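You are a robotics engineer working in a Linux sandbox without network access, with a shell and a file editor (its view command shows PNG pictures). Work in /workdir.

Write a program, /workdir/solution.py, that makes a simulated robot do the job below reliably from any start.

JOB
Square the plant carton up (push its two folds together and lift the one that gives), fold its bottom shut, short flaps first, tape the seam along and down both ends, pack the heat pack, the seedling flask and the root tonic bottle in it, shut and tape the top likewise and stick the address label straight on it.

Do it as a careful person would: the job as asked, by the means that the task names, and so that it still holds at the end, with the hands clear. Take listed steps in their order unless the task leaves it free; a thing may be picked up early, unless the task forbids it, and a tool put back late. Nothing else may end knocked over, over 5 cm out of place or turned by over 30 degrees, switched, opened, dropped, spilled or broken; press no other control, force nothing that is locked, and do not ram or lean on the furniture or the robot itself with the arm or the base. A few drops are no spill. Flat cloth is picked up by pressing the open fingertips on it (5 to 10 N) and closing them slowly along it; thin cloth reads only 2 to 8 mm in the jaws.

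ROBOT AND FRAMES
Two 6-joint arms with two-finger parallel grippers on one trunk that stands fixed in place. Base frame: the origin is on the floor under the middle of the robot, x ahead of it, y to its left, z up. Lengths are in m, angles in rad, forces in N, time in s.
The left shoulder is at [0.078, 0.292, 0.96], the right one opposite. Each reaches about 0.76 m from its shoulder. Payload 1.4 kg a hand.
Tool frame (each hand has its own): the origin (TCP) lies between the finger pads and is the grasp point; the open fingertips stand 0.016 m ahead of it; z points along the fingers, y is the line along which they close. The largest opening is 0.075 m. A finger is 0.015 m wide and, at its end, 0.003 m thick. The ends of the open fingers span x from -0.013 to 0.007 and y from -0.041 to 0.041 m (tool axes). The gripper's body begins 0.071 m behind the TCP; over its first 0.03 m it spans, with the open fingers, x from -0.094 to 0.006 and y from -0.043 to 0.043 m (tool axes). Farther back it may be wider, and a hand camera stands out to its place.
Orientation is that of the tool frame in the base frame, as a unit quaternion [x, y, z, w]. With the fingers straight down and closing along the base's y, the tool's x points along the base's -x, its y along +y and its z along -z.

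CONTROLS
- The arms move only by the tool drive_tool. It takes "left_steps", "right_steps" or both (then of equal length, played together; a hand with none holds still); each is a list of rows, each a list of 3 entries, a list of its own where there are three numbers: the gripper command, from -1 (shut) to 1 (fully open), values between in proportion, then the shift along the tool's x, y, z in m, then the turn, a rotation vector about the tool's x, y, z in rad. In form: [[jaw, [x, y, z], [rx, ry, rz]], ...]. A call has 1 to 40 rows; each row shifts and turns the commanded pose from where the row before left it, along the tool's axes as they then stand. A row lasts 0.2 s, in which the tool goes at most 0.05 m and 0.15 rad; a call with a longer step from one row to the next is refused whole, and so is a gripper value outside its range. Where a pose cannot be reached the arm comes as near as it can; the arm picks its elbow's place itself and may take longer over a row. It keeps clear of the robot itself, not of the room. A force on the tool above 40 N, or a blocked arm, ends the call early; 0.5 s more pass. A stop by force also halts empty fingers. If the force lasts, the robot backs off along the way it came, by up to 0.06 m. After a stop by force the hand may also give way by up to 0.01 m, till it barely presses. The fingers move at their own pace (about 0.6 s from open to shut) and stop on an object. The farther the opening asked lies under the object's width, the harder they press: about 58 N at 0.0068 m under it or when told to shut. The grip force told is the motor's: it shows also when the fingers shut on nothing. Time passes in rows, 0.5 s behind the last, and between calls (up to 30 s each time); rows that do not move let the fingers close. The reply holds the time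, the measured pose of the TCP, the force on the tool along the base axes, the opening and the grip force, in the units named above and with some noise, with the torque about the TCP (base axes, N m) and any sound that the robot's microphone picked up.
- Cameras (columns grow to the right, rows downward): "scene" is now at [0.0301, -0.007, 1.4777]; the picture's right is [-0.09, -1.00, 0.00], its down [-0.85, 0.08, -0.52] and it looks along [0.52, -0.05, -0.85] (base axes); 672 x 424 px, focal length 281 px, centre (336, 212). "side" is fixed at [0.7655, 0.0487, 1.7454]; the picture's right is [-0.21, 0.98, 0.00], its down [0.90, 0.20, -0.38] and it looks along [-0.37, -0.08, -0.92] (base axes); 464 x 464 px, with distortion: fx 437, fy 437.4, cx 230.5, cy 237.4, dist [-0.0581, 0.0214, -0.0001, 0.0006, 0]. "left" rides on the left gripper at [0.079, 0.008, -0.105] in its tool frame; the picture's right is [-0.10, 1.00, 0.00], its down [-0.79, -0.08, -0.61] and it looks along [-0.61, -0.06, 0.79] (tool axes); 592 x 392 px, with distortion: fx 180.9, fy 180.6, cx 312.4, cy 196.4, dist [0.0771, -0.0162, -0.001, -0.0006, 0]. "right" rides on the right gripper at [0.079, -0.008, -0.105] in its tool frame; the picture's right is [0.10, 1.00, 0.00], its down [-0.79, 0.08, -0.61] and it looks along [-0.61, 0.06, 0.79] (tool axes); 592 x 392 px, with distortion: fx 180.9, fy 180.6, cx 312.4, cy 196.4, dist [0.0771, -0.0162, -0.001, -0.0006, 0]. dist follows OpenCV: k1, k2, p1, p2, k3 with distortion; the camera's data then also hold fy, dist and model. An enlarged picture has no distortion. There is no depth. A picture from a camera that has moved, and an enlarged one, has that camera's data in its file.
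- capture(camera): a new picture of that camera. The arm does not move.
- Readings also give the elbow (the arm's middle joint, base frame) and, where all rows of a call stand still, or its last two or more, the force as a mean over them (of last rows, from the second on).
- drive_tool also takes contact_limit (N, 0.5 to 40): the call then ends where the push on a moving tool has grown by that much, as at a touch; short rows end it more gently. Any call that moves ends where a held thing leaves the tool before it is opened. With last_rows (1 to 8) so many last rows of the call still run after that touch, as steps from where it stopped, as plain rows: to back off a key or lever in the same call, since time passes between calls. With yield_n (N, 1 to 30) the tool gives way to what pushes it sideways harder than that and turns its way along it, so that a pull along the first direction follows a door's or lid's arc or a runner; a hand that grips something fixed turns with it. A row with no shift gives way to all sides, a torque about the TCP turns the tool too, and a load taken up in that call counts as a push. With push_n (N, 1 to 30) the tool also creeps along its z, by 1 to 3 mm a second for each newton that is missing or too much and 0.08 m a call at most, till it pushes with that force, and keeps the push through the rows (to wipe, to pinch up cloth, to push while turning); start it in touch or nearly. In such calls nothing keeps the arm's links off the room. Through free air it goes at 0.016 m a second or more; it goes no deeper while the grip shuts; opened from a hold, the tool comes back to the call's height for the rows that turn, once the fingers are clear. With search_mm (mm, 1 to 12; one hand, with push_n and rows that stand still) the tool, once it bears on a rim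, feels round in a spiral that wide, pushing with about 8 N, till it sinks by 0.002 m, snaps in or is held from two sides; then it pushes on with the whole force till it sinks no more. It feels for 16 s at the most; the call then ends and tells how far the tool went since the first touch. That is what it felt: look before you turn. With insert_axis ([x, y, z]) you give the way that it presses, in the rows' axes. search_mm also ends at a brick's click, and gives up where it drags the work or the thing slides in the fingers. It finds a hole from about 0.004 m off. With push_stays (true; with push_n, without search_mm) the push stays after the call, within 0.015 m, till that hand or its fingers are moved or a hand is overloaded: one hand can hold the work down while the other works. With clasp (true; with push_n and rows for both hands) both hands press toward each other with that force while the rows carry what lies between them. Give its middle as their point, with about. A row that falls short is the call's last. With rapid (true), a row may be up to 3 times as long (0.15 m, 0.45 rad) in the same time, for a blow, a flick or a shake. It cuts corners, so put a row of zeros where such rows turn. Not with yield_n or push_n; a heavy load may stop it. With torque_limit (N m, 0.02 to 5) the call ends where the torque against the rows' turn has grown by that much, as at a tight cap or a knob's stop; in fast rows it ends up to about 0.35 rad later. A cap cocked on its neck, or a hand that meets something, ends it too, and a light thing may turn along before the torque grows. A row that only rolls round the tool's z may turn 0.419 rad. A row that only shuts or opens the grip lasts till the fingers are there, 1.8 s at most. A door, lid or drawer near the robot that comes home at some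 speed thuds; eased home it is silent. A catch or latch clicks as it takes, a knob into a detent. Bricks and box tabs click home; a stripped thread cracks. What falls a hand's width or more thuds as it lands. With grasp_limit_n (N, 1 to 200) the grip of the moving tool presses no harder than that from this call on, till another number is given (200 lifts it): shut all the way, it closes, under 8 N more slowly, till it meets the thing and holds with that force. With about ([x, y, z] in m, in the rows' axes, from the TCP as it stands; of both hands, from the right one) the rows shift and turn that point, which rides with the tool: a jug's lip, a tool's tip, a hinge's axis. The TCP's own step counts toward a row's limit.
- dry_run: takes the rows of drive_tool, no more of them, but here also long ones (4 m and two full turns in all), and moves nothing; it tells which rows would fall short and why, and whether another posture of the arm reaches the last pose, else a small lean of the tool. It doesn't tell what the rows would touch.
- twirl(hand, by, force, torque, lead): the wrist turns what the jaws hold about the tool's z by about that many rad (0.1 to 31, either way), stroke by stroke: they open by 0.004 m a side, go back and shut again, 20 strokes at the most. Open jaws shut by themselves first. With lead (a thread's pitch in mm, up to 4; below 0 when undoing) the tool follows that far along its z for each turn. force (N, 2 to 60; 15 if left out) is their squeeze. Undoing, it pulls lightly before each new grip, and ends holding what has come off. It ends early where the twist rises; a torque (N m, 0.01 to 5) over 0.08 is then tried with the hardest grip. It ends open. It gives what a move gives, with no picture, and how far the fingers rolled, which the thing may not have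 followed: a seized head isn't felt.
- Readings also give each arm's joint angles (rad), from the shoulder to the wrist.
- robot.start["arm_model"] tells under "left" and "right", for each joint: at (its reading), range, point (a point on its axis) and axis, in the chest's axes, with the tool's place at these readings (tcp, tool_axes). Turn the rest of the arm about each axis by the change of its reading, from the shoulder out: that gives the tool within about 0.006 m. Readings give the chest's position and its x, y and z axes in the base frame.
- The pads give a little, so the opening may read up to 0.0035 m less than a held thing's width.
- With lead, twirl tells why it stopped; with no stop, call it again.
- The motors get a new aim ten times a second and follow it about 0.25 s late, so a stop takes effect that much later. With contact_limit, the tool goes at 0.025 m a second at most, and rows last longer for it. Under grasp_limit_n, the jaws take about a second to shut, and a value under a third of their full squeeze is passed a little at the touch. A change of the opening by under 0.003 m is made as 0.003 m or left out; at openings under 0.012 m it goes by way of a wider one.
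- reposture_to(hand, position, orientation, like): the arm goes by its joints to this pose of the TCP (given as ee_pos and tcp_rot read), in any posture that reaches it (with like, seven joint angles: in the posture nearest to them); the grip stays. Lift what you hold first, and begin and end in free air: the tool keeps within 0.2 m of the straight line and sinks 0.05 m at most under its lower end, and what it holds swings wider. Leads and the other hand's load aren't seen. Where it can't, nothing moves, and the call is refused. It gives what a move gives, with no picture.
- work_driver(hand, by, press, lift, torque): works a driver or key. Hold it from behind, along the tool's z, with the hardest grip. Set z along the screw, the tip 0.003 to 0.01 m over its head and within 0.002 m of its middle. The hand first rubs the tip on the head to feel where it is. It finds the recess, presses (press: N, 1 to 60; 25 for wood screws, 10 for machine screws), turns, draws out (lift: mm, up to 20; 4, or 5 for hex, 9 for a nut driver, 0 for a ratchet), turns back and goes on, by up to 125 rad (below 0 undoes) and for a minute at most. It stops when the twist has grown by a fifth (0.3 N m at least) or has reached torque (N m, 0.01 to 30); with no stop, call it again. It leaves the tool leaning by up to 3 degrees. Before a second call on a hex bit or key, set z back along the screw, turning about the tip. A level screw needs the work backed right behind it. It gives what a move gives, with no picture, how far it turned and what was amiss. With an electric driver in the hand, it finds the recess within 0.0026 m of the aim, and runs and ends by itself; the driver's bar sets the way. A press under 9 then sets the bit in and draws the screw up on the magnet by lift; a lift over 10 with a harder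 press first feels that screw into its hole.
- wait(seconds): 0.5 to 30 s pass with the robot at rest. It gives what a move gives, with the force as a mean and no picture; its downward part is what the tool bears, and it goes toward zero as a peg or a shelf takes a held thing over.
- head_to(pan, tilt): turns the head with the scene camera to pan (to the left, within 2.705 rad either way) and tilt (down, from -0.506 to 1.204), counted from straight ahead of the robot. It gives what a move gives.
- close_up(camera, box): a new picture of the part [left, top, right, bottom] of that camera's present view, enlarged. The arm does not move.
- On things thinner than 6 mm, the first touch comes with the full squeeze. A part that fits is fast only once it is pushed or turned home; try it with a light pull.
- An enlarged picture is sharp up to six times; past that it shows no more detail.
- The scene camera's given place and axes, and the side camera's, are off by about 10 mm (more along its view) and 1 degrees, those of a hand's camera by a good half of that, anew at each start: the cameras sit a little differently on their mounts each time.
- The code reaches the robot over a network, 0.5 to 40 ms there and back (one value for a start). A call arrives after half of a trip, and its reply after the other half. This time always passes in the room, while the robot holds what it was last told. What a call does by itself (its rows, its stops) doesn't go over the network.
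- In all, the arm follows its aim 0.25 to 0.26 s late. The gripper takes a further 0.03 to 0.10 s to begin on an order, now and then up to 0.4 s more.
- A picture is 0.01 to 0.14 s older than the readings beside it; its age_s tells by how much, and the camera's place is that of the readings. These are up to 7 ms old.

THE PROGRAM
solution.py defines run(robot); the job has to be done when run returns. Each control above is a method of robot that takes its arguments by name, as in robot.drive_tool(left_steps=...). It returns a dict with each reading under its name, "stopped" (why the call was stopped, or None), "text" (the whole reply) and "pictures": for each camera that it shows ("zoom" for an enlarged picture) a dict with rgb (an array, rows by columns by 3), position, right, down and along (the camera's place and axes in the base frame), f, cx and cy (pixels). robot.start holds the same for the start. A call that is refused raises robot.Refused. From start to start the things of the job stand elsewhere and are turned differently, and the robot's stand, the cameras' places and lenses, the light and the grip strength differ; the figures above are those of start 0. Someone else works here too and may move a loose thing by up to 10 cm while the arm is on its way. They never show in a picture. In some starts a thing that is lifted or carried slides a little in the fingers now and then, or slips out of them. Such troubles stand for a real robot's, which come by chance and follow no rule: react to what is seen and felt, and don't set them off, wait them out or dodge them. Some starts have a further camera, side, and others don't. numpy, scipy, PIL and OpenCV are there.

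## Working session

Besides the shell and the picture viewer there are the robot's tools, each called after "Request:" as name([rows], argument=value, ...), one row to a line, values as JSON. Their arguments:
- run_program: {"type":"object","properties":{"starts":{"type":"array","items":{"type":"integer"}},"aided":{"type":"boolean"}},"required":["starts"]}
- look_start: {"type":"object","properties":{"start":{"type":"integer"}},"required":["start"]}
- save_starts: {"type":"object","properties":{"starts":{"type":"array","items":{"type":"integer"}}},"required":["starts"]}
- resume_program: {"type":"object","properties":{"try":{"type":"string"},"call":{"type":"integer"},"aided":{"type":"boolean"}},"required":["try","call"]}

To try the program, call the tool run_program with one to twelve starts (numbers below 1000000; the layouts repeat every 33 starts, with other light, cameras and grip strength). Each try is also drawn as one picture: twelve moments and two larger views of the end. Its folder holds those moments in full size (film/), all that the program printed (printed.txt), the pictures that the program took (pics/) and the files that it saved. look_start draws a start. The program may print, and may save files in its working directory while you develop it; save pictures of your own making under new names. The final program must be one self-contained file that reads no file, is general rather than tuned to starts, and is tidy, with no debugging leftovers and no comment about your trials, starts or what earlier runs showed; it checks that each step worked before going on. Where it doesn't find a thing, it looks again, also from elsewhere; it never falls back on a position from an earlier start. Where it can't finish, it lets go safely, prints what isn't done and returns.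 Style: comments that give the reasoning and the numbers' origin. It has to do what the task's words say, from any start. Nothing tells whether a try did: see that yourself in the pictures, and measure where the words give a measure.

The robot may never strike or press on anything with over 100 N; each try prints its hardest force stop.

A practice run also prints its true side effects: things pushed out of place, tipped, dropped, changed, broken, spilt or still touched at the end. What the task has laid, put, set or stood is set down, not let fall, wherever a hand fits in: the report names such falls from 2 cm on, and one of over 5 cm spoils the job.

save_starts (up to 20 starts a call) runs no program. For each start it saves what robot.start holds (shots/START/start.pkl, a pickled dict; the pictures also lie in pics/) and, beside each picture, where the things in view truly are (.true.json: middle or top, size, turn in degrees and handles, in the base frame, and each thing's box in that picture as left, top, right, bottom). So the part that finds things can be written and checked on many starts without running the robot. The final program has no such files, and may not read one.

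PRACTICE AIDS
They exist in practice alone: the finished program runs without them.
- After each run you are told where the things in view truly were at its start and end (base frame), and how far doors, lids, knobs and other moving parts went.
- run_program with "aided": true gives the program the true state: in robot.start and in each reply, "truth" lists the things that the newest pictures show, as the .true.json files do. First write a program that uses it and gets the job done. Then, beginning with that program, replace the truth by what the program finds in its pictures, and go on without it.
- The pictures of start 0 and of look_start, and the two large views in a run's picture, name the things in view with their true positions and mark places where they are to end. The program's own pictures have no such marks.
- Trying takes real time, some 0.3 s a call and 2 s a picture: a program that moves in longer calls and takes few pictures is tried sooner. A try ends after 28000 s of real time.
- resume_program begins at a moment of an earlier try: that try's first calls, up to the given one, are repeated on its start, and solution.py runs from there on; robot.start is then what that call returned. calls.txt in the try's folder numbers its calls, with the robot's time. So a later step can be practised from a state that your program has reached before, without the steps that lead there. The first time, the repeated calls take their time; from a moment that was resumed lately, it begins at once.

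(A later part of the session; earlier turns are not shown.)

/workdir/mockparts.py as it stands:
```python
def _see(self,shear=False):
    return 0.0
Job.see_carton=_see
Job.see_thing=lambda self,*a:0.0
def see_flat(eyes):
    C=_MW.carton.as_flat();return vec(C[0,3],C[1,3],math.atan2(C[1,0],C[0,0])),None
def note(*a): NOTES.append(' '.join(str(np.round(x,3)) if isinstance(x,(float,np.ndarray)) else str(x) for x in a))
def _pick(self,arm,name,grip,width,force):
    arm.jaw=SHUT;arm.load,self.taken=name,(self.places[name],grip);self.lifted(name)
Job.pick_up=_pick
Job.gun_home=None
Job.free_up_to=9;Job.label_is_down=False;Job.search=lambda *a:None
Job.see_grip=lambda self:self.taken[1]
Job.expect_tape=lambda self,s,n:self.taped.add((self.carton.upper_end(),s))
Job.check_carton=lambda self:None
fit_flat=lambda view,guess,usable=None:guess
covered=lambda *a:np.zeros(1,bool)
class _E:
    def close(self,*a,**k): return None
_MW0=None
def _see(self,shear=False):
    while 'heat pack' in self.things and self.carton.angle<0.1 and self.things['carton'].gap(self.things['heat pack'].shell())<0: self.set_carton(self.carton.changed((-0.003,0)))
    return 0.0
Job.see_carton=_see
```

```bash
cd /workdir && cat src/x_job.py src/dev.py exp/all.py; cat mk
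```

```text
# ------------------------------------------------------------- the whole job

class Job(Labelling):
    def __init__(self, robot):
        self.rig = Rig(robot)
        self.eyes = Eyes(self.rig)
        Room.__init__(self, self.rig)
        self.gun_home, self.free_up_to, self.taped, self.label_is_down = None, math.inf, set(), False

    def prepare(self):
        rig = self.rig
        rig.call("head_to", pan=0.1, tilt=1.0)
        rig.play({arm: arm.arc(PARK[arm.hand]) for arm in rig.arms})
        if not any(calibrate(rig, self.eyes) for _ in range(3)):
            raise Failed("the cameras cannot be matched to the flat carton")
        self.set_carton(lying(flat_pose(*see_flat(self.eyes)[0]), FLAT_ANGLE))
        self.set_table(*find_table(self.eyes.look()))
        for name in PARTS:
            self.search(name)

    def draw_back(self, arm):
        """Take the push off, let go of the carton and rise clear of it."""
        arm.restart()
        if arm.load and arm.opening() < 0.006:
            self.lost(arm)
        if apart(arm.aim, PARK[arm.hand])[0] < 0.03:
            return
        arm.move(arm.aim)
        if arm.load is None:
            arm.grip(max(arm.jaw, jaw_for(arm.opening() + 0.012)))
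            arm.move(lean_in(arm, arm.aim @ pose((0, 0, -0.035))), step=0.012)
        for _ in range(10):
            if min(t.gap(self.balls(arm)) for t in self.things.values()) > 0.02:
                break
            arm.move(lean_in(arm, shifted(arm.aim, 0.025 * UP)))

    def recover(self):
        """After a mishap: draw the hands back, put down what is held, and look at everything again."""
        for arm in self.rig.arms:
            self.draw_back(arm)
        self.park(self.rig.right)
        if self.rig.left.load == "gun":
            self.lay_gun(*self.taken)
        elif self.rig.left.load:
            self.set_down(self.rig.left.load, *self.taken, 0.06)
        self.look_round()

    def do(self, step, has_worked):
        """Every step starts from what is seen, so after a mishap it can simply be begun again."""
        mishap = None
        for _ in range(7):
            try:
                if mishap:
                    self.recover()
                if not has_worked():
                    step()
                    self.look_round()
                if has_worked():
                    return
                raise Mishap("it did not work")
            except (Mishap, self.rig.robot.Refused) as error:
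                mishap = error
                note("MISHAP", str(error)[:150])
                if DEBUG: DEBUG("mishap")
        raise Failed(str(mishap))

    def gun_is_ready(self):
        G = self.places["gun"]
        return G[1, 3] > self.bench_edge and self.rig.left.margin(G @ WORK_GRIP) > 0.02

    def gun_is_home(self):
        d, a = apart(self.places["gun"], self.gun_home)
        return d < 0.025 and a < rad(12)

    def make_room(self):
        flat = self.carton.as_flat()
        y = self.flat_goal(vec(*flat[:2, 3], yaw_of(flat)))[1]
        note("room", y, self.bench_edge - y)
        self.free_up_to = min(y + FLAT_HALF[1] + 0.125, self.bench_edge - 0.16)
        if not self.clear_table(self.free_up_to):
            self.lay_flat_carton()
            if not self.clear_table(self.free_up_to):
                raise Failed("an item cannot be reached")

    def tape(self):
        if not self.gun_is_ready():
            self.carry_gun(self.crosswise())
        if self.is_untaped():
            self.bring_carton(TAPING_SPOT, TAPING_HEADING, 0.015, rad(5))
        self.take_gun(WORK_GRIP)
        self.raise_gun()
        self.tape_seam()
        self.lay_gun(*self.taken)

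    def closing(self, end, name):
        def folded(flap):
            return self.carton.flaps[end][flap] > 0

        return [("fold the %s's short flaps in" % name, self.fold_short_flaps, lambda: folded(RIGHT)),
                ("crease the %s's far flap" % name, self.crease_far_flap, lambda: folded(FRONT) or folded(BACK)),
                ("crease the %s's near flap" % name, self.crease_near_flap, lambda: folded(FRONT) and folded(BACK)),
                ("shut and tape the " + name, self.tape, lambda: all((end, stretch) in self.taped for stretch in STRETCHES))]

    def steps(self):
        """What is to be done, how, and the test that it has worked."""
        return [("lay the tape gun ready", lambda: self.carry_gun(self.crosswise()), self.gun_is_ready),
                ("make room", self.make_room, lambda: not self.in_the_way(self.free_up_to)),
                ("square the carton up", self.square_up, lambda: self.carton.angle > rad(86)),
                ("stand it bottom up", lambda: self.turn_carton(0, FOLDING_SPOT), lambda: self.carton.T[2, 2] < -0.9),
                *self.closing(BOTTOM, "bottom"),
                ("tip it on end", lambda: self.turn_carton(1, TIPPING_SPOT), lambda: self.carton.T[2, 2] > -0.5),
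                ("stand it upright", lambda: self.right_carton(self.spot(PACKING_SPOT), PACKING_HEADING), lambda: self.carton.T[2, 2] > 0.9),
                *(("pack the " + name, partial(self.pack, name), lambda name=name: name not in self.places) for name in PACKING),
                *self.closing(TOP, "top"),
                ("put the tape gun back", lambda: self.carry_gun(self.gun_home), self.gun_is_home),
                ("stick the label on", self.stick_label, lambda: "label" not in self.places),
                ("press it down", self.press_label, lambda: self.label_is_down)]

import pickle, sys, time as _time
np.set_printoptions(precision=4,suppress=True,linewidth=170)
_LOG=open('log.txt','w')
_REC=[]
_N0=0
_STATE=None
def ncall(): return _N0+len(_REC)
def log(*a):
    print(*a,file=_LOG); _LOG.flush()
_call=Rig.call
def _c(self,name,**args):
    r=_call(self,name,**args)
    _REC.append(dict(n=ncall()+1,name=name,args=args,aim={a.hand:a.aim for a in self.arms},told={a.hand:a.told for a in self.arms},r={k:v for k,v in r.items() if k!='pictures'},last={k:v for k,v in self.reply.items() if k not in('pictures','arm_model','truth','text')},
        pics={c:{a:b for a,b in p.items() if a!='rgb'} for c,p in r['pictures'].items()}))
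    if r['stopped'] or 'out of reach' in r['text']:
        log('  !! call',ncall(),name,r['stopped'],[l for l in r['text'].split('\n') if 'reach' in l])
    return r
Rig.call=_c
def st(tag,*arms,C=None,at=None):
    for a in arms or _W.rig.arms:
        M=a.read();p=apply(M,a.push_at if at is None else at)
        log('[%d]'%ncall(),tag,a.hand[0],'tip',(p if C is None else apply(inv(C),p)).round(4),'m-a',((M[:3,3]-a.aim[:3,3])*1000).round(0),'a%.1f'%math.degrees(apart(M,a.aim)[1]),'F',a.force(),'op %.4f'%a.opening())
def truth(rig,keys=None):
    for r in _REC[::-1]:
        if 'truth' in r['r']: return {t['name']:t for t in r['r']['truth']}
    return {t['name']:t for t in rig.robot.start['truth']}
def tr(rig,tag=''):
    t=truth(rig)
    c=t.get('plant carton',{})
    log('   T',tag,c.get('centre'),c.get('yaw'),c.get('tilt'),{''.join(x[0] for x in k.split()[2:]).replace('bbf','Kb').replace('btf','Kt').replace('fbf','Fb').replace('ftf','Ft').replace('lbf','Lb').replace('ltf','Lt').replace('rbf','Rb').replace('rtf','Rt'):v['now'] for k,v in sorted(t.items()) if 'now' in v and 'plant carton' in k})
def dump():
    pickle.dump(_REC,open('rec.pkl','wb'))
def zoom_at(rig,cam,p,half,name=None):
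    if cam not in _W.eyes.wide: _W.eyes.wide[cam]=View(rig.picture(cam))
    v=_W.eyes.wide[cam] if cam=='side' else _W.eyes.lens(cam)
    u=v.project(np.array(p));r=v.f[0]*half/apply(inv(v.T),p)[2];rx=r*v.size[0]/v.size[1]
    pic=rig.picture(cam,[max(0,u[0]-rx),max(0,u[1]-r),min(v.size[0],u[0]+rx),min(v.size[1],u[1]+r)])
    if name: cv2.imwrite(name+'.png',pic['rgb'][:,:,::-1])
    return pic
def snap(rig,name,p=(0.42,0.03,0.82),half=0.22,cams=('scene','side')):
    ims=[]
    for cam in cams:
        try:
            if cam in HANDS: im=rig.picture(cam)['rgb']
            else: im=zoom_at(rig,cam,p,half)['rgb']
        except Exception as e:
            log('snap',cam,e); continue
        ims.append(cv2.resize(im,(im.shape[1]*424//im.shape[0],424),interpolation=cv2.INTER_AREA))
    im=np.hstack(ims)[:,:,::-1].copy()
    cv2.putText(im,name+' [%d]'%ncall(),(5,18),0,0.6,(0,255,255),2)
    cv2.imwrite('s_%03d_%s.png'%(ncall(),name),im)
def note(*a): log('[%d]'%ncall(),*a)
_FT=find_thing;_NV=[0]
def find_thing(view,name,region,yaws=None):
    r=_FT(view,name,region,yaws)
    if (r[1]<0.75 or view.f[0]<200) and _NV[0]<40:
        _NV[0]+=1;t=truth(_W.rig) if aided(_W) else {}
        pickle.dump((view.__dict__,name,region,r,_W.places.get(name),t),open('v_%03d_%s.pkl'%(ncall(),name[:4]),'wb'))
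    return r
class W: pass
import io
class _P(pickle.Pickler):
    def persistent_id(self,o):
        if o is _W.rig.robot: return 'robot'
        if isinstance(o,type) and globals().get(o.__name__) is o and o.__name__ in _OWN: return 'c:'+o.__name__
        if isinstance(o,np.ndarray) and o.ndim==3 and o.dtype==np.uint8: return 'img'
def _load(b,robot):
    class U(pickle.Unpickler):
        def persistent_load(self,k): return robot if k=='robot' else None if k=='img' else globals()[k[2:]]
    return U(io.BytesIO(b)).load()
def ckpt(w,name):
    reply=w.rig.reply;w.rig.reply={k:v for k,v in reply.items() if k not in('pictures','arm_model','truth','text')}
    f=io.BytesIO();_P(f,4).dump(w.__dict__);w.rig.reply=reply
    pickle.dump((ncall(),f.getvalue()),open('ck_%s.pkl'%name,'wb'))
    log('CKPT',name,ncall())
_OWN=('Carton','Thing','Room','Rig','Arm','Eyes','View','Job')
def run(robot):
    global _N0
    w=Job.__new__(Job) if 'Job' in globals() else W()
    if _STATE:
        _N0,b=pickle.loads(_STATE);w.__dict__.update(_load(b,robot))
        if 'left_ee_pos' in robot.start: w.rig.reply=robot.start
    elif 'Job' in globals(): w.__init__(robot)
    else:
        w.rig=Rig(robot); w.eyes=Eyes(w.rig)
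    global _W; _W=w
    try: main(w)
    except Exception:
        import traceback; log(traceback.format_exc()); print('EXC',traceback.format_exc().strip().split(chr(10))[-1][:100])
    finally: dump()
_NAMES={'heat pack':'heat pack','seedling flask':'flask','root tonic bottle':'bottle','address label':'label','green tape gun':'gun'}
def aided(w): return 'truth' in w.rig.robot.start or any('truth' in r['r'] for r in _REC)
def tt(w):
    if not aided(w): return
    t=truth(w.rig);tr(w.rig)
    log('   I',' '.join('%s %s y%.0f t%.0f;'%(n,np.round(t[k]['handles'][0] if n=='gun' else t[k]['centre'],3).tolist(),t[k]['yaw'],t[k].get('tilt',0)) for k,n in _NAMES.items() if k in t))
def main(w):
    global DEBUG
    DEBUG=lambda tag: (snap(w.rig,tag,(0.46,0.15,0.8),0.3,('scene',)),tt(w)) if tag=='mishap' else tgun(w) if tag=='grip' else (snap(w.rig,tag,w.rig.left.aim[:3,3],0.1,('scene',)),tt(w)) if tag in('nudge','nudged','pinned') else (snap(w.rig,tag,w.rig.right.aim[:3,3],0.1,('scene','right')),tt(w)) if tag=='hover' else None
    if not hasattr(w,'next'):
        w.prepare();w.next=0;tt(w);ckpt(w,'0')
    steps=w.steps()
    while w.next<min(len(steps),LAST):
        log('=====',w.next,steps[w.next][0],'cpu %.0f'%_time.process_time())
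        try: w.do(*steps[w.next][1:]);w.next+=1
        finally: snap(w.rig,'step%d'%w.next,(0.46,0.12,0.8),0.27,('scene',));tt(w)
        ckpt(w,str(w.next))
def tgun(w):
    if not aided(w): return
    t=truth(w.rig).get('green tape gun')
    log('   G',t and {k:t[k] for k in t if k in('centre','handles','yaw','tilt')},'tool',w.rig.left.read()[:3,3])
LAST=99
#!/usr/bin/env python3
# usage: mk exp/file.py [RUN ckpt]  -> dev solution.py (optionally with the state of a checkpoint)
import sys,glob,pickle,os
os.chdir('/workdir')
s=''.join(open(f).read() for f in sorted(glob.glob('src/[a-y]_*.py')))+open('src/dev.py').read()
if len(sys.argv)>2:
    d=glob.glob('runs/%03d_start%s'%(int(sys.argv[2]),sys.argv[4] if len(sys.argv)>4 else '*'))[0];b=open(d+'/ck_%s.pkl'%sys.argv[3],'rb').read()
    s+='_STATE=%r\n'%b; print('resume try',d,'call',pickle.loads(b)[0])
s+=open(sys.argv[1]).read()
compile(s,'solution.py','exec');open('solution.py','w').write(s)
```

```bash
cd /workdir && grep -n "_opening" tools.py mockparts.py | cut -c1-260; cat mj | head -60 | cut -c1-220; cat exp/to4.py | cut -c1-100 | tail -2; cat /tmp/s.py | cut -c1-250; cat tl | cut -c1-250
```

```text
tools.py:82:        rig.reply[a.hand+'_opening']=max((a.jaw+1)/2*MAX_OPENING,0.022 if a.load else 0.003 if a.jaw>-1 else 0);rig.reply[a.hand+'_contact_force']=[0,0,0]
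tools.py:143:        for h in HANDS: rig.reply.update({h+'_ee_pos':PARK[h][:3,3],h+'_tcp_rot':Rotation.from_matrix(PARK[h][:3,:3]).as_quat(),h+'_opening':0.075})
#!/usr/bin/env python3
"""./mj [-v] [-sN] starts... : the job (its first N steps) on the mock"""
import os
os.environ['OMP_NUM_THREADS']='1'
import sys,time
exec(open('/workdir/tools.py').read())
cv2.setNumThreads(1)
V='-v' in sys.argv;N=next((int(a[2:]) for a in sys.argv if a.startswith('-s')),99)
K=next((a[2:].split(',') for a in sys.argv if a.startswith('-k')),[])
def one(s):
    w=mock(s);t0=time.time();out=[];im=None
    for n,(step,fn,ok) in enumerate(w.steps()[:N]):
        WARN.clear();NOTES.clear();err=''
        try:
            fn();w.look_round()
            if not ok(): err=' NOT OK'
        except Failed as e: err=' FAILED '+str(e)+' @'+'>'.join(f.name for f in traceback.extract_tb(e.__traceback__)[1:])
        except Exception as e: err=' EXC '+traceback.format_exc()[-300:]
        for k in list(WARN):
            if k[0].startswith('pin_lower') and 'told' in k[1] and WARN[k]>-0.008 or k[1].endswith('told far') and WARN[k]>-0.16 or k[1]=='told arms' and WARN[k]>0.02: del WARN[k]
        ks=[x for x in NOTES if x.split()[0] in K]
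        if WARN or err or V or ks: out.append('   %s: %s%s %s'%(step,warns(),err,' | '.join(ks))+(''.join('\n        '+x for x in NOTES if not x.startswith('steer')) if V else ''))
        if n<2: im=draw(w,str(s))
        if err: break
    return '\n'.join('%d%s'%(s,o) for o in out+[' (%.0fs)'%(time.time()-t0)]),im
if __name__=='__main__':
    from multiprocessing import Pool
    S=[int(a) for a in sys.argv[1:] if a[0]!='-'] or range(33);ims=[]
    for s in S: layout(s)
    with Pool(2) as p:
        for r,im in p.imap(one,S): print(r,flush=True);ims.append(im)
    tile(ims,5,330)
    log('   G',t and {k:t[k] for k in t if k in('centre','handles','yaw','tilt')},'tool',w.rig.left.
LAST=4
import glob,re,numpy as np
def V(s): return [np.array(x.split(),float) for x in re.findall(r'\[([-\d. e]+)\]',s.split(']',1)[1])]
for f in sorted(glob.glob('/workdir/runs/*/log.txt')):
    if int(f.split('/')[3][:3])<96: continue
    d=None
    for l in open(f):
        if 'at edge' in l: d={'e':V(l)[0],'n':0}
        elif d is None: continue
        elif 'entered' in l: d['i']=V(l)[0]
        elif ' saw ' in l: d['n']+=1;d.setdefault('s',V(l)[-1])
        elif ' pinned' in l: d['p']=V(l)[0]
        elif 'flat now' in l:
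            v=V(l);d['t']=v[1][2]-v[0][2];d['dx']=v[1][0]-v[0][0];d['q']=v[2] if len(v)>2 else np.zeros(3)
        elif ('MISHAP' in l or '] carton' in l) and 'q' in d:
            print(f.split('/')[3],'edge %.1f in %.1f,%.1f saw z %.1f n%d pin z %.1f turn %.2f dx %.0f depth %.1f'%(1e3*d['e'][2],1e3*d['i'][0]+131,1e3*d['i'][2],1e3*d['s'][2],d['n'],1e3*d['p'][2],d['t'],1e3*d['dx'],1e3*d['q'][0]+131),re.sub(r'.*\] ',
#!/usr/bin/env python3
"""./tl RUN START a b [hand] : per-call truth trace"""
import pickle,sys,numpy as np
d='/workdir/runs/%03d_start%s'%(int(sys.argv[1]),sys.argv[2]);a,b=int(sys.argv[3]),int(sys.argv[4])
import re
L={}
for l in open(d+'/log.txt'):
    m=re.match(r'\[(\d+)\] (.*)',l)
    if m: L.setdefault(int(m[1]),[]).append(re.sub(r'\s+',' ',m[2]))
f=lambda v:' '.join('%.3f'%x for x in v)
for r in pickle.load(open(d+'/rec.pkl','rb')):
    if a<=r['n']<=b and r['name']!='close_up':
        x=r['r'];t={t['name']:t for t in x.get('truth',[])};c=t.get('plant carton')
        hs=[h for h in('left','right') if h+'_steps' in r['args']]
        s='%d %s'%(r['n'],'' if r['name']=='drive_tool' else r['name'])
        for h in hs: s+=' %s%d %s F%s o%.0f'%(h[0],len(r['args'][h+'_steps']),f(x[h+'_ee_pos']),np.round(x[h+'_contact_force']).astype(int).tolist(),1000*x[h+'_opening'])
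        if c: s+=' C %s y%.0f t%.0f'%(f(c['centre']),c['yaw'],c.get('tilt',0))
        fl={k[13:].replace('back','K').replace('front','F').replace('left','L').replace('right','R').replace(' bottom flap','b').replace(' top flap','t'):v['now'] for k,v in t.items() if k.endswith('flap')}
        s+=' '+' '.join('%s%.0f'%kv for kv in sorted(fl.items()) if kv[0] in sys.argv[5:])
        if x.get('stopped'): s+=' STOP '+x['stopped'][:60]
        if x.get('heard'): s+=' '+x['heard'][:30]
        if '-n' in sys.argv: s+=' | '+' | '.join(L.get(r['n'],[]))[:110]
        print(s.replace(', ',','))
```

```bash
cd /workdir && cat src/f_carton.py src/g_look.py
```

```text
# ---------------------------------------------------------------- the carton

END, SIDE_WALL, RIM = LENGTH / 2 + BOARD, WIDTH / 2 + BOARD, HEIGHT / 2 + BOARD / 2     # outer half sizes when shut
TOP, BOTTOM = 1, -1
FRONT, RIGHT, BACK, LEFT = range(4)
LYING = np.column_stack([EY, UP, EX])       # the carton's axes as it lies at first, its bottom toward the robot


class Carton:
    """Four walls hinged into a loop, with a flap at each end of each.

    T is its middle: x along the long walls, y from the front wall to the back wall, z toward the top flaps.
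    angle is 0 when flat and a right angle when square; flaps[end] holds how far each flap is folded in.
    """

    def __init__(self, R, xy, angle=math.pi / 2, flaps=None):
        self.angle = angle
        self.flaps = {TOP: np.zeros(4), BOTTOM: np.zeros(4)} if flaps is None else {e: f.copy() for e, f in flaps.items()}
        self.T = pose((*xy[:2], 0.0), R)
        self.T[2, 3] = TABLE - self.plates()[..., 2].min()

    def hinges(self):
        """The four creases between the walls, from the left fold round by the front wall."""
        rise = WIDTH / 2 * vec(-math.cos(self.angle), math.sin(self.angle), 0)
        return np.array([s * LENGTH / 2 * EX + r * rise for s, r in ((1, -1), (-1, -1), (-1, 1), (1, 1))])

    def plates(self):
        """The eight corners of each wall and flap."""
        hinges, out = self.hinges(), []
        for i in range(4):
            a, b = hinges[i], hinges[(i + 1) % 4]
            along = unit(b - a)
            normal = vec(-along[1], along[0], 0)
            short = BOARD * (i % 2)                     # the short flaps hinge one board lower, and are longer
            ends = np.array([a, b]) + BOARD / 2 * normal
            out.append((ends, -(HEIGHT / 2 - short) * UP, (HEIGHT - 2 * short) * UP, normal))
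            for end in (TOP, BOTTOM):
                c, s = math.cos(self.flaps[end][i]), math.sin(self.flaps[end][i])
                out.append((ends + 0.003 * np.array([along, -along]), end * (HEIGHT / 2 - short) * UP,
                            (FLAP + short) * (end * c * UP - s * normal), c * normal + end * s * UP))
        ends, start, reach, normal = (np.array(a) for a in zip(*out))
        corner = (ends[:, :, None, None] + start[:, None, None, None] + vec(0, 1)[:, None, None] * reach[:, None, None, None]
                  + vec(-1, 1)[:, None] * BOARD / 2 * normal[:, None, None, None])
        return apply(self.T, corner.reshape(12, 8, 3))

    def gaps(self, balls, but=None):
        """Each ball's distance from the nearest wall or flap, leaving out the flap but (its wall and end)."""
        plates = self.plates()
        if but is not None:
            plates = np.delete(plates, 3 * but[0] + (1 if but[1] == TOP else 2), 0)
        axes = np.stack([plates[:, i] - plates[:, 0] for i in (4, 2, 1)], 1)
        size = np.linalg.norm(axes, axis=2)
        p = np.einsum("pij,pbj->pbi", axes / size[..., None], balls[:, :3] - plates.mean(1)[:, None])
        return np.linalg.norm(np.maximum(np.abs(p) - size[:, None] / 2, 0), axis=2).min(0) - balls[:, 3]

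    def upper_end(self):
        return TOP if self.T[2, 2] > 0 else BOTTOM

    def moved(self, T):
        """The same carton with its middle at T, on the table or not."""
        other = copy.copy(self)
        other.T = T
        return other

    def changed(self, shift=(0, 0), turn=0.0, angle=0.0):
        return Carton(rot(UP, turn) @ self.T[:3, :3], self.T[:2, 3] + shift, self.angle + angle, self.flaps)

    def hull(self):
        p = apply(inv(self.T), self.plates().reshape(-1, 3))
        return Thing(self.T @ pose((p.max(0) + p.min(0)) / 2), (p.max(0) - p.min(0)) / 2)

    def as_flat(self):
        """While it lies on its front wall: the frame that it would have if it fell flat."""
        R = self.T[:3, :3] @ LYING.T
        p = apply(self.T, self.hinges()[0]) - FLAT_HALF[1] * R[:, 1]
        return pose((*p[:2], TABLE), R)


def lying(C, angle):
    """The carton opened by angle from its flat place C."""
    return Carton(C[:3, :3] @ LYING, apply(C, (0, WIDTH / 2 * (1 - math.cos(angle)), 0)), angle)


def covered(view, balls, margin):
    """The pixels that these balls may hide."""
    mask = np.zeros(view.rgb.shape[:2], np.uint8)
    depth = apply(inv(view.T), balls[:, :3])[:, 2]
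    for uv, d, r in zip(view.project(balls[:, :3]), depth, balls[:, 3]):
        if d > 0.02 and np.abs(uv).max() < 5000:
            cv2.circle(mask, (int(uv[0]), int(uv[1])), int(view.f[0] * (r + margin) / d), 1, -1)
    return mask > 0


def card_evidence(view, arms):
    """1 where the picture shows card, lit or shaded, -1 where not, and 0 where an arm may hide it or it is too dark to tell."""
    h, s, v = hsv_of(view.rgb)
    card = np.clip((s - 0.33) / 0.1, -1, 1)
    card = np.minimum(card, np.clip((16 - np.abs(h - 31)) / 4, -1, 1))
    card[v < 0.07] = 0
    card[(s > 0.76) & (v > 0.4)] = -1       # the heat pack's orange
    card[covered(view, arms, 0.03) & (card < 0)] = 0
    return card


def outline(view, plates, shrink=1):
    mask = np.zeros((int(view.size[1]) // shrink, int(view.size[0]) // shrink), np.uint8)
    for uv in view.project(plates):
        points = np.round(((uv + 0.5) / shrink - 0.5) * 16).astype(np.int32)
        cv2.fillConvexPoly(mask, cv2.convexHull(points), 1, cv2.LINE_8, 4)
    return mask


def climb(score, x, steps, rounds):
    """Pattern search: try each step both ways, then halve the steps."""
    x, steps = np.array(x, float), np.array(steps, float)
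    best = score(x)
    for _ in range(rounds):
        for _ in range(12):
            before = best
            for step in steps:
                for sign in (1, -1):
                    value = score(x + sign * step)
                    if value > best:
                        x, best = x + sign * step, value
                        break
            if best == before:
                break
        steps = steps / 2
    return x, best


def fit_carton(view, hidden, guess, shear=False, far=False):
    """The carton whose outline covers most card, the share of that outline that shows card, and its score."""
    evidence = card_evidence(view, hidden)

    def made(x):
        return guess.changed(x[:2], x[2], x[3])

    def scorer(shrink):
        small = cv2.resize(evidence, None, fx=1 / shrink, fy=1 / shrink, interpolation=cv2.INTER_AREA)
        return lambda x: float(small[:int(view.size[1]) // shrink, :int(view.size[0]) // shrink]
                               [outline(view, made(x).plates(), shrink) > 0].sum())

    along = guess.T[:2, 0]
    steps = [(0.01, 0, 0, 0), (0, 0.01, 0, 0), (0, 0, 0.08, 0)]
    if shear:       # either long wall may be the one that is best seen
        steps += [(0, 0, 0, 0.1), (*(0.0075 * along), 0, 0.1), (*(-0.0075 * along), 0, 0.1)]
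    starts = [np.zeros(4)]
    if far:
        starts += [vec(a, b, 0, 0) for a in (-0.07, 0, 0.07) for b in (-0.07, 0, 0.07) if a or b]
    coarse = scorer(1 if far else 2)
    x = max((climb(coarse, x, steps, 2) for x in starts), key=lambda r: r[1])[0]
    x, score = climb(scorer(1), x, np.array(steps) / 4, 3)
    seen = evidence[(outline(view, made(x).plates()) > 0) & (evidence != 0)]
    return made(x), (np.mean(seen > 0) if len(seen) > 300 else 0.0), score


# ------------------------------------------------------- keeping track of things

SEEN = 0.6              # the share of a thing's outline that must show
STRAY = 0.12            # a loose thing may have been moved by 0.1 m


class Looking(Room):
    """Where the loose things are. They are looked for again before each step, and from the hand before each grip."""

    def put(self, name, T):
        self.places[name], self.things[name] = T, shape_of(name, T)
        if name == "label":
            self.things["feeder"] = Thing(T @ FEEDER.T, FEEDER.half)

    def lifted(self, name):
        del self.places[name], self.things[name]

    def pick_up(self, arm, name, grip, width, force):
        """Shut the jaws, which stand round the thing with this grip, and see that they meet its width."""
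        opening = arm.grip(SHUT, force)
        note("pick", name, opening, width)
        if not -0.006 < opening - width < 0.005:
            raise Mishap("the jaws missed the %s" % name)
        arm.load, self.taken = name, (self.places[name], grip)
        self.lifted(name)

    def lost(self, arm):
        """What the hand held has slipped out of it."""
        name, (place, grip), arm.load, arm.weight = arm.load, self.taken, None, 0.0
        self.held[arm.hand] = np.zeros((0, 4))
        T = arm.aim @ inv(grip)
        self.put(name, flat_pose(*T[:2, 3], yaw_of(T), FRAME_Z[name]))

    def set_table(self, edge, bench):
        """The leaflet's foot stands 0.42 m behind the table's edge, and it leans back by 36 degrees.

        The bench's own work lies from 0.165 m behind that edge and 0.08 m to the left of the table on.
        """
        self.table_edge, self.bench_edge = edge, bench
        self.things["shirts"] = Thing(pose((edge + 0.365, bench + 0.33, TABLE + 0.02)), (0.2, 0.25, 0.02))
        self.things["leaflet"] = Thing(pose((edge + 0.415, bench - 0.46, TABLE), rot(EY, rad(36))) @ pose((0.002, 0, 0.165)),
                                       (0.002, 0.26, 0.165))

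    def see_thing(self, name, camera="scene"):
        """Look for it near where it was. Returns how far it has moved, or None if it is not to be seen."""
        old = self.places[name]
        if camera == "scene":
            view = self.eyes.close(np.vstack([corners(pose(old[:3, 3]), (STRAY, STRAY)), self.things[name].rim()[:, :3]]))
        else:
            view = self.eyes.look(camera)
        T, share = find_thing(view, name, np.repeat(old[:2, 3], 2) + STRAY * vec(-1, 1, -1, 1))
        note("see", name, camera, T[:2, 3], math.degrees(yaw_of(T)), "share %.2f moved %.4f" % (share, apart(old, T)[0]))
        if share < SEEN:
            return None
        if name == "heat pack" and T[:3, 0] @ old[:3, 0] < 0:
            T = T @ pose(R=rot(UP, math.pi))
        self.put(name, T)
        return apart(old, T)[0]

    def search(self, name):
        """Look for it all over the table: from the head, and failing that from each hand."""
        x0, x1, finds = self.table_edge - 0.15 * (name == "gun"), self.table_edge + 0.44, []
        for y in (-0.25, 0.1, 0.45):
            view = self.eyes.close(corners(flat_pose((x0 + x1) / 2, y, 0), ((x1 - x0) / 2 + 0.03, 0.26), 0.0, 0.08), margin=0)
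            finds.append(find_thing(view, name, (x0, x1, y - 0.21, y + 0.21)))
        for arm, y in ((self.rig.left, 0.35), (self.rig.left, 0.1), (self.rig.right, -0.2)):
            if max(share for _, share in finds) > SEEN + 0.1:
                break
            self.travel(arm, pose((0.48, y, 1.08), pointing(0, rad(55), math.pi)))
            finds.append(find_thing(self.eyes.look(arm.hand), name, (x0, x1, y - 0.25, y + 0.25)))
            self.park(arm)
        T, share = max(finds, key=lambda find: find[1])
        if share < SEEN:
            raise Failed("the %s is not to be seen" % name)
        self.put(name, T)
        self.see_thing(name)

    def survey(self):
        """A thing that does not show now is hidden, and is taken to be where it was last seen.

        The head sees the bench too much from the side; what lies there is left to the hand's camera.
        """
        for name, T in list(self.places.items()):
            if T[1, 3] < self.bench_edge:
                self.see_thing(name)

    def see_from_afar(self, name, arm):
        """For a thing that does not show from near, as in the hand's own shadow."""
        if name != "gun" and self.see_thing(name) is not None:
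            return
        self.travel(arm, lean_in(arm, shifted(arm.aim, 0.1 * UP)))
        if self.see_thing(name, arm.hand) is None:
            self.park(arm)
            if self.see_thing(name) is None:
                self.search(name)

    def reach_for(self, name, arm, plan):
        """Bring the hand near the thing and look from there. plan() gives the pose to look from and the pose to grip in.

        Returns the latter, corrected by what was seen.
        """
        for _ in range(5):
            near, T = plan()
            before = self.places[name]
            self.travel(arm, near)
            arm.settle(0.003, 2)
            if self.see_thing(name, arm.hand) is None:
                self.see_from_afar(name, arm)
            if self.things[name].is_round:
                self.put(name, pose(self.places[name][:3, 3], before[:3, :3]))
            d, a = apart(before, self.places[name])
            if d < 0.012 and a < rad(8):
                if apart(arm.aim, near)[0] > 0.01:
                    self.travel(arm, near)
                return self.places[name] @ inv(before) @ T
            if d > 0.03:
                raise Mishap("the %s has been moved" % name)
        raise Failed("the %s is not to be seen from the hand" % name)
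```

```bash
cd /workdir && sed -n 76,88p tools.py | cut -c1-250; python3 /tmp/s.py | cut -c1-170; cat /tmp/q.py | cut -c1-200; cat src/g_job.py
```

```text
def _warn(kind,v):
    fn=[f for f in traceback.extract_stack() if '/src/' in f.filename and '/b_rig' not in f.filename and '/g_job' not in f.filename]
    k=(fn[-1].name+':%d'%fn[-1].lineno if fn else '?',kind);WARN[k]=min(WARN.get(k,9),v)
def _setreply(rig):
    for a in rig.arms:
        T=fk(a.hand,a.solve(a.aim)[0]);rig.reply[a.hand+'_ee_pos']=T[:3,3];rig.reply[a.hand+'_tcp_rot']=Rotation.from_matrix(T[:3,:3]).as_quat()
        rig.reply[a.hand+'_opening']=max((a.jaw+1)/2*MAX_OPENING,0.022 if a.load else 0.003 if a.jaw>-1 else 0);rig.reply[a.hand+'_contact_force']=[0,0,0]
def _mockplay(self,paths,pushes=None,**o):
    w=self.job;n=max(len(p) for p in paths.values())
    for i in range(n):
        for a,p in paths.items():
            f=(pushes or {}).get(a);f=np.zeros(3) if f is None else np.asarray(f,float)
            a.push=f[i] if f.ndim==2 else a.push+(f-a.push)/(n-i)
099_start42 edge 5.5 in 2.3,9.0 saw z 10.0 n4 pin z -0.9 turn 0.18 dx 14 depth 4.5 ang 47.8 off 0.0049
100_start42 edge 5.6 in -0.6,6.9 saw z 10.7 n4 pin z -1.2 turn 0.10 dx 19 depth 4.2 ang 49.2 off 0.0069
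101_start66 edge 4.6 in 6.3,8.2 saw z 10.1 n4 pin z -3.7 turn 0.08 dx 5 depth 7.0 ang 47.8 off 0.0039
101_start67 edge 4.0 in 1.3,6.1 saw z 6.6 n5 pin z -3.6 turn -0.07 dx 16 depth -0.7 ang 29.9 off 0.2554
101_start68 edge 3.0 in -2.5,3.7 saw z 6.4 n6 pin z -4.6 turn 0.08 dx 26 depth -0.5 ang 45.3 off 0.0087
101_start69 edge 5.0 in 2.7,7.1 saw z 9.3 n4 pin z -0.4 turn -0.01 dx 11 depth 7.1 ang 49.2 off 0.0066
101_start71 edge 6.6 in 0.5,7.4 saw z 7.9 n5 pin z -2.0 turn -0.08 dx 25 depth -1.5 ang 47.8 off 0.0071
101_start72 edge 5.3 in 2.3,6.9 saw z 9.9 n3 pin z -1.9 turn -0.25 dx 18 depth -5.6 MISHAP the fingertips 
101_start72 edge 5.7 in 2.3,6.5 saw z 9.2 n3 pin z -2.6 turn -0.24 dx 20 depth -4.6 MISHAP the fingertips 
101_start72 edge 5.5 in 2.8,6.9 saw z 9.4 n3 pin z -4.6 turn -0.17 dx 21 depth -6.4 MISHAP the fingertips 
101_start73 edge 6.8 in 1.6,7.7 saw z 8.0 n6 pin z -2.5 turn 0.12 dx 20 depth 0.3 ang 47.8 off 0.0033
101_start76 edge 5.2 in 1.6,7.6 saw z 7.4 n4 pin z -3.6 turn 0.15 dx 17 depth -2.4 MISHAP the fingertips 
101_start76 edge 4.7 in 3.6,7.3 saw z 8.3 n3 pin z -3.8 turn -0.21 dx 17 depth -5.7 MISHAP the fingertips 
101_start76 edge 5.7 in 2.6,6.1 saw z 7.9 n4 pin z -4.1 turn 0.06 dx 19 depth -0.9 ang 47.4 off 0.0036
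101_start77 edge 5.7 in 0.7,7.7 saw z 8.5 n6 pin z -2.3 turn -0.03 dx 23 depth 1.7 ang 45.6 off 0.0069
import pickle,sys,numpy as np
d='/workdir/runs/%03d_start%s'%(int(sys.argv[1]),sys.argv[2]);a,b=int(sys.argv[3]),int(sys.argv[4])
f=lambda v:' '.join('%.1f'%(1000*x) for x in v)
ref={}
for r in pickle.load(open(d+'/rec.pkl','rb')):
    if a<=r['n']<=b and r['name']=='drive_tool':
        x=r['r'];t={t['name']:t for t in x.get('truth',[])};s='%d %s'%(r['n'],''.join(h[0] for h in('left','right') if h+'_steps' in r['args']))
        for h in('left','right'):
            p=np.array(x[h+'_ee_pos']);s+=' | %s F%s'%(f(p-ref.setdefault(h,p)),np.round(x[h+'_contact_force']).astype(int).tolist())
        for k in('back bottom flap','front bottom flap','back wall'):
            c=t.get('plant carton '+k)
            if c: p=np.array(c['centre']);s+=' | %s %s %s'%(k[0]+k[5],f(p-ref.setdefault(k,p)),c['now'])
        print(s.replace(', ',',').replace('.0 ',' '))


# ---------------------------------------------------------- moving about safely

class Room:
    """What stands where, and ways for the arms that keep off it."""

    def __init__(self, rig):
        self.rig = rig
        self.things, self.places = {}, {}       # the shapes to keep off, and the loose things' own frames
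        self.held = {hand: np.zeros((0, 4)) for hand in HANDS}      # balls in the tool frame for what a hand carries

    def other(self, arm):
        return self.rig.right if arm is self.rig.left else self.rig.left

    def balls(self, arm, T=None, opening=None):
        T = arm.aim if T is None else T
        opening = max(arm.opening(), (arm.jaw + 1) / 2 * MAX_OPENING) if opening is None else opening
        return np.vstack([placed_balls(T, self.held[arm.hand]), body_balls(arm.hand, T, opening)])

    def beside(self, arm):
        """The other arm, both where it is and where it is told to be: the robot's own check goes by the latter."""
        other = self.other(arm)
        return np.vstack([self.balls(other), body_balls(other.hand, other.told, other.opening())])

    def hiding(self):
        return np.vstack([self.balls(arm, arm.read()) for arm in self.rig.arms])

    def gaps(self, arm, T, skip=(), opening=None, beside=None):
        """The room (m) that the arm has at T: to its joints' ends, the robot's body, the other arm and each thing."""
        balls = self.balls(arm, T, opening)
        gaps = [arm.margin(T) / 8, own_gap(balls) - 0.015]
        if "arm" not in skip:
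            gaps.append(balls_gap(balls, self.beside(arm) if beside is None else beside))
        if "table" not in skip:
            gaps.append((balls[:, 2] - balls[:, 3]).min() - TABLE)
        return vec(*gaps, *(t.gap(balls) for name, t in self.things.items() if name not in skip))

    def gap(self, *args):
        return self.gaps(*args).min()

    def travel(self, arm, T, skip=()):
        """Swing to T, by way of other poses if the direct way comes nearer to anything than its two ends do."""
        if arm.margin(T) < -0.02:
            raise Failed("the %s arm cannot reach where it has to go" % arm.hand)
        start, beside, rng = arm.aim, self.beside(arm), np.random.default_rng(0)
        ends = np.minimum(self.gaps(arm, start, skip), self.gaps(arm, T, skip))
        need = np.minimum(ends - 0.003, np.r_[0.01, 0.015, 0.045, [0.03] * (len(ends) - 3)])
        lifts = [vec(*d) for d in ((0, 0, 0.06), (0, 0, 0.12), (-0.04, 0, 0.2), (-0.04, 0.08 * SIDE[arm.hand], 0.06))]
        routes = [[]] + [[shifted(P, d)] for d in lifts for P in (T, start)]
        routes += [[shifted(start, a), shifted(T, b)] for a in lifts for b in lifts]
        routes += [[shifted(start, d), PARK[arm.hand], shifted(T, d)] for d in lifts]
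        a, b = arm.solve(start)[0], arm.solve(T)[0]
        routes += [[arm.tool_at(q + rng.normal(0, 0.35, 6) - vec(0, 0.2, 0, 0, 0, 0)) for q in middles]
                   for middles in [[(a + b) / 2]] * 40 + [[a, b]] * 80]
        best, way = -1.0, None
        for ways in routes:
            if any(arm.margin(P) < 0.05 for P in ways):
                continue
            path, spare = sum((arm.arc(B, A) for A, B in zip([start] + ways, ways + [T])), []), 0.0
            for P in path:
                spare = min(spare, (self.gaps(arm, P, skip, None, beside) - need).min())
                if spare <= best:
                    break
            if spare > best:
                best, way = spare, path
            if best == 0:
                break
        if best < -0.015:
            raise Failed("the %s arm finds no free way" % arm.hand)
        self.rig.play({arm: way})

    def park(self, *arms):
        for arm in arms or self.rig.arms:
            if apart(arm.aim, PARK[arm.hand])[0] > 0.02:
                self.travel(arm, PARK[arm.hand])
            arm.confirm_told()

    def carton_room(self, states):
        """The least room between the carton, in these states, and the other things."""
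        points = np.vstack([t.shell() for name, t in self.things.items() if name != "carton"] + [vec(9, 0, 0, 0)])
        return min(carton.hull().gap(points) for carton in states)

    def room_on(self, arm, way, cartons, opening, floor, pinched=None):
        """The least room along a way on which the fingertips, and nothing else, touch the carton.

        Near the tips the room is counted in proportion, as an angle. Gives up once it is under floor.
        """
        room = min(arm.margin(T) for T in way) / 8
        depth = (TIP - hand_balls(opening)[:, 2]) / 0.07
        for T, carton in zip(way, cartons):
            if room < floor:
                break
            balls = self.balls(arm, T, opening)[len(self.held[arm.hand]):]
            gaps = carton.gaps(balls)
            if pinched is not None:
                gaps[:FINGER_BALLS] = carton.gaps(balls[:FINGER_BALLS], pinched)
            gaps[:len(depth)] = np.where(depth > 0.2, gaps[:len(depth)] / np.clip(depth, 0.2, 1), 1)
            room = min(room, gaps.min(), self.gap(arm, T, ("arm", "carton"), opening))
        return room

    def best_ways(self, options, cartons, openings, enough=0.02, pinched=None):
        """Of each arm's ways (a pose for each of these states of the carton) the one, or the pair, with most room.

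        The options come in the order of preference. Returns the index for each arm, and the room.
        """
        ranked = []
        for arm, ways in options.items():
            rooms, opening = [], openings[arm]
            for way in ways:
                rooms.append(min(enough, self.room_on(arm, way, cartons, opening, max(rooms, default=-1) - 0.012, pinched)))
                if rooms.count(enough) == 12:
                    break
            ranked.append([(i, rooms[i], [self.balls(arm, T, opening) for T in ways[i]])
                           for i in sorted(range(len(rooms)), key=lambda i: -rooms[i])[:12]])
        if len(ranked) == 1:
            return ranked[0][0][:2]
        best = (None, None, -1.0)
        for i, room_i, balls_i in ranked[0]:
            for k, room_k, balls_k in ranked[1]:
                if min(room_i, room_k) > best[2]:
                    room = min(room_i, room_k, min(map(balls_gap, balls_i, balls_k)) - 0.015)
                    best = max(best, (i, k, room), key=lambda b: b[2])
        return best
```

```bash
cd /workdir && sed -i "82s/rig.reply\[a.hand+'_contact_force'\]=\[0,0,0\]/rig.reply[a.hand+'_contact_force']=[0,0,0];rig.reply[a.hand+'_gripper_force']=10 if a.jaw>-1 else 0/" tools.py && sed -n 1,75p src/d_room.py; grep -n "at edge\|flat now\|CKPT 2\| lift " runs/101_start72/log.txt runs/101_start76/log.txt runs/101_start66/log.txt runs/101_start67/log.txt | cut -c1-170; cat ed.py
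```

```text
# ----------------------------------------------------------------- clearance
# The gripper's outline was measured in enlarged pictures. Each finger is a wedge, straight along the
# tool's +x side, where the camera stands out on its stalk.

FINGER = ((0.016, -0.003, 0.008, 0.003), (0.005, -0.014, 0.009, 0.004), (-0.006, -0.025, 0.010, 0.006),
          (-0.023, -0.043, 0.010, 0.015), (-0.040, -0.062, 0.010, 0.025), (-0.052, -0.090, 0.010, 0.028),
          (-0.066, -0.090, 0.010, 0.030))  # z, from x, to x, thickness


def hand_balls(opening):
    """Balls (x, y, z, radius) in the tool frame that stand for the gripper."""
    balls = [(x, s * (opening / 2 + y), z, 0.0) for z, x0, x1, thick in FINGER for s in (-1, 1) for y in (0, thick)
             for x in np.linspace(x0, x1, 2 + int((x1 - x0) / 0.03))]
    balls += [(x, y, -0.077, 0.010) for x in (-0.085, -0.057, -0.028, 0.0) for y in (-0.035, -0.012, 0.012, 0.035)]
    balls += [(-0.044, 0, z, 0.031) for z in (-0.10, -0.125)] + [(-0.08, 0, -0.098, 0.014)]
    balls += [(x, 0, -0.122, 0.008) for x in (-0.005, 0.012, 0.029, 0.046, 0.063)] + [(0.087, 0, -0.117, 0.021)]
    return np.array(balls)


FINGER_BALLS = np.count_nonzero(hand_balls(0)[:, 3] == 0)       # these come first


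def arm_balls(hand, q):
    """Balls that stand for the wrist's motors and the two links."""
    _, (_, shoulder, elbow, pitch, wrist, _), axes = chain(hand, q)
    balls = [(*wrist, 0.042), (*pitch, 0.045)] + [(*(wrist + 0.04 * axes[4]), 0.04)]
    balls += [(*(pitch + (elbow - pitch) * s), 0.045) for s in np.arange(1, 6) / 5]
    return np.array(balls + [(*(elbow + (shoulder - elbow) * s), 0.05) for s in (0.25, 0.5, 0.75)])


def placed_balls(T, balls):
    return np.column_stack([apply(T, balls[:, :3]), balls[:, 3]])


def body_balls(hand, T, opening):
    return np.vstack([placed_balls(T, hand_balls(opening)), arm_balls(hand, ik(hand, T)[0])])


def balls_gap(a, b):
    return (np.linalg.norm(a[:, None, :3] - b[:, :3], axis=2) - a[:, 3:] - b[:, 3]).min()


class Thing:
    """A box, or an upright cylinder, about the pose T."""

    def __init__(self, T, half, is_round=False):
        self.T, self.half, self.is_round = T, np.asarray(half, float), is_round

    def gap(self, balls):
        p = np.abs((balls[:, :3] - self.T[:3, 3]) @ self.T[:3, :3])
        if self.is_round:
            p = np.column_stack([np.hypot(p[:, 0], p[:, 1]) - self.half[0], p[:, 2] - self.half[2]])
        else:
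            p = p - self.half
        return (np.linalg.norm(np.maximum(p, 0), axis=1) + np.minimum(p.max(1), 0) - balls[:, 3]).min()

    def rim(self):
        """Points round its upper edge."""
        if self.is_round:
            return placed_balls(self.T, np.array([(math.cos(a), math.sin(a), 1, 0) for a in np.arange(16) * math.pi / 8]) * (*self.half, 0))
        return self.footprint() + vec(0, 0, self.half[2], 0)

    def shell(self):
        """Points round its top, its middle and its foot."""
        top = self.rim() if self.is_round else self.rim()[::2]
        return np.vstack([top - vec(0, 0, s * self.half[2], 0) for s in (0, 1, 2)])

    def footprint(self):
        """Balls along its outline, at half its height."""
        if self.is_round:
            return np.array([[*self.T[:3, 3], self.half[0]]])
        s = np.linspace(-1, 1, 9)
        return placed_balls(self.T, np.array([(a, b, 0, 0) for a in s for b in s if 1 in (abs(a), abs(b))]) * (*self.half, 0))

runs/101_start72/log.txt:69:CKPT 2 199
runs/101_start72/log.txt:77:[229] at edge [-0.1381  0.0015  0.0053]
runs/101_start72/log.txt:83:[240] flat now [0.5016 0.1227 0.0419] [ 0.5199  0.11   -0.2128] [-0.1366 -0.0035 -0.002 ]
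runs/101_start72/log.txt:100:[281] at edge [-0.1375  0.0006  0.0057]
runs/101_start72/log.txt:106:[292] flat now [0.5174 0.1261 0.0393] [ 0.5372  0.1147 -0.1973] [-0.1356 -0.0043 -0.0026]
runs/101_start72/log.txt:156:[398] at edge [-0.1367 -0.0003  0.0055]
runs/101_start72/log.txt:162:[409] flat now [0.5138 0.1288 0.0828] [ 0.5345  0.1214 -0.0911] [-0.1374 -0.0053 -0.0043]
runs/101_start76/log.txt:60:CKPT 2 181
runs/101_start76/log.txt:68:[210] at edge [-0.1368  0.0005  0.0052]
runs/101_start76/log.txt:75:[222] flat now [0.5027 0.0716 0.0241] [0.5198 0.0792 0.1766] [-0.1334 -0.0029 -0.0035]
runs/101_start76/log.txt:96:[276] at edge [-0.1374 -0.0001  0.0047]
runs/101_start76/log.txt:102:[287] flat now [0.5152 0.0806 0.1021] [ 0.5323  0.07   -0.112 ] [-0.1367  0.0034 -0.0039]
runs/101_start76/log.txt:119:[328] at edge [-0.1359 -0.0015  0.0057]
runs/101_start76/log.txt:126:[340] flat now [0.514  0.0797 0.0665] [0.5334 0.081  0.1226] [-0.1319 -0.0019 -0.0038]
runs/101_start76/log.txt:129:[341] lift 0.008 (np.float64(0.3490658503988659), 0.4)
runs/101_start66/log.txt:84:CKPT 2 211
runs/101_start66/log.txt:92:[241] at edge [-0.1379  0.0004  0.0046]
runs/101_start66/log.txt:99:[253] flat now [0.5024 0.0383 0.066 ] [0.5077 0.0542 0.1422] [-0.124  -0.0178 -0.0036]
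runs/101_start66/log.txt:102:[254] lift 0.008 (np.float64(0.6108652381980153), 0.2)
runs/101_start67/log.txt:60:CKPT 2 182
runs/101_start67/log.txt:68:[212] at edge [-0.1363  0.001   0.004 ]
runs/101_start67/log.txt:76:[225] flat now [0.5037 0.0217 0.0389] [ 0.5196  0.0365 -0.0328] [-0.1317 -0.0154 -0.0038]
runs/101_start67/log.txt:79:[226] lift 0.008 (np.float64(0.6108652381980153), 0.2)
def sub(f,a,b,n=1):
    f='/workdir/src/'+f if '/' not in f else f
    s=open(f).read();assert a in s,(f,a);open(f,'w').write(s.replace(a,b) if n==0 else s.replace(a,b,n))
def between(f,a,b,new):
    f='/workdir/src/'+f if '/' not in f else f
    s=open(f).read();i=s.index(a);j=s.index(b,i) if b else len(s);open(f,'w').write(s[:i]+new+s[j:])
```

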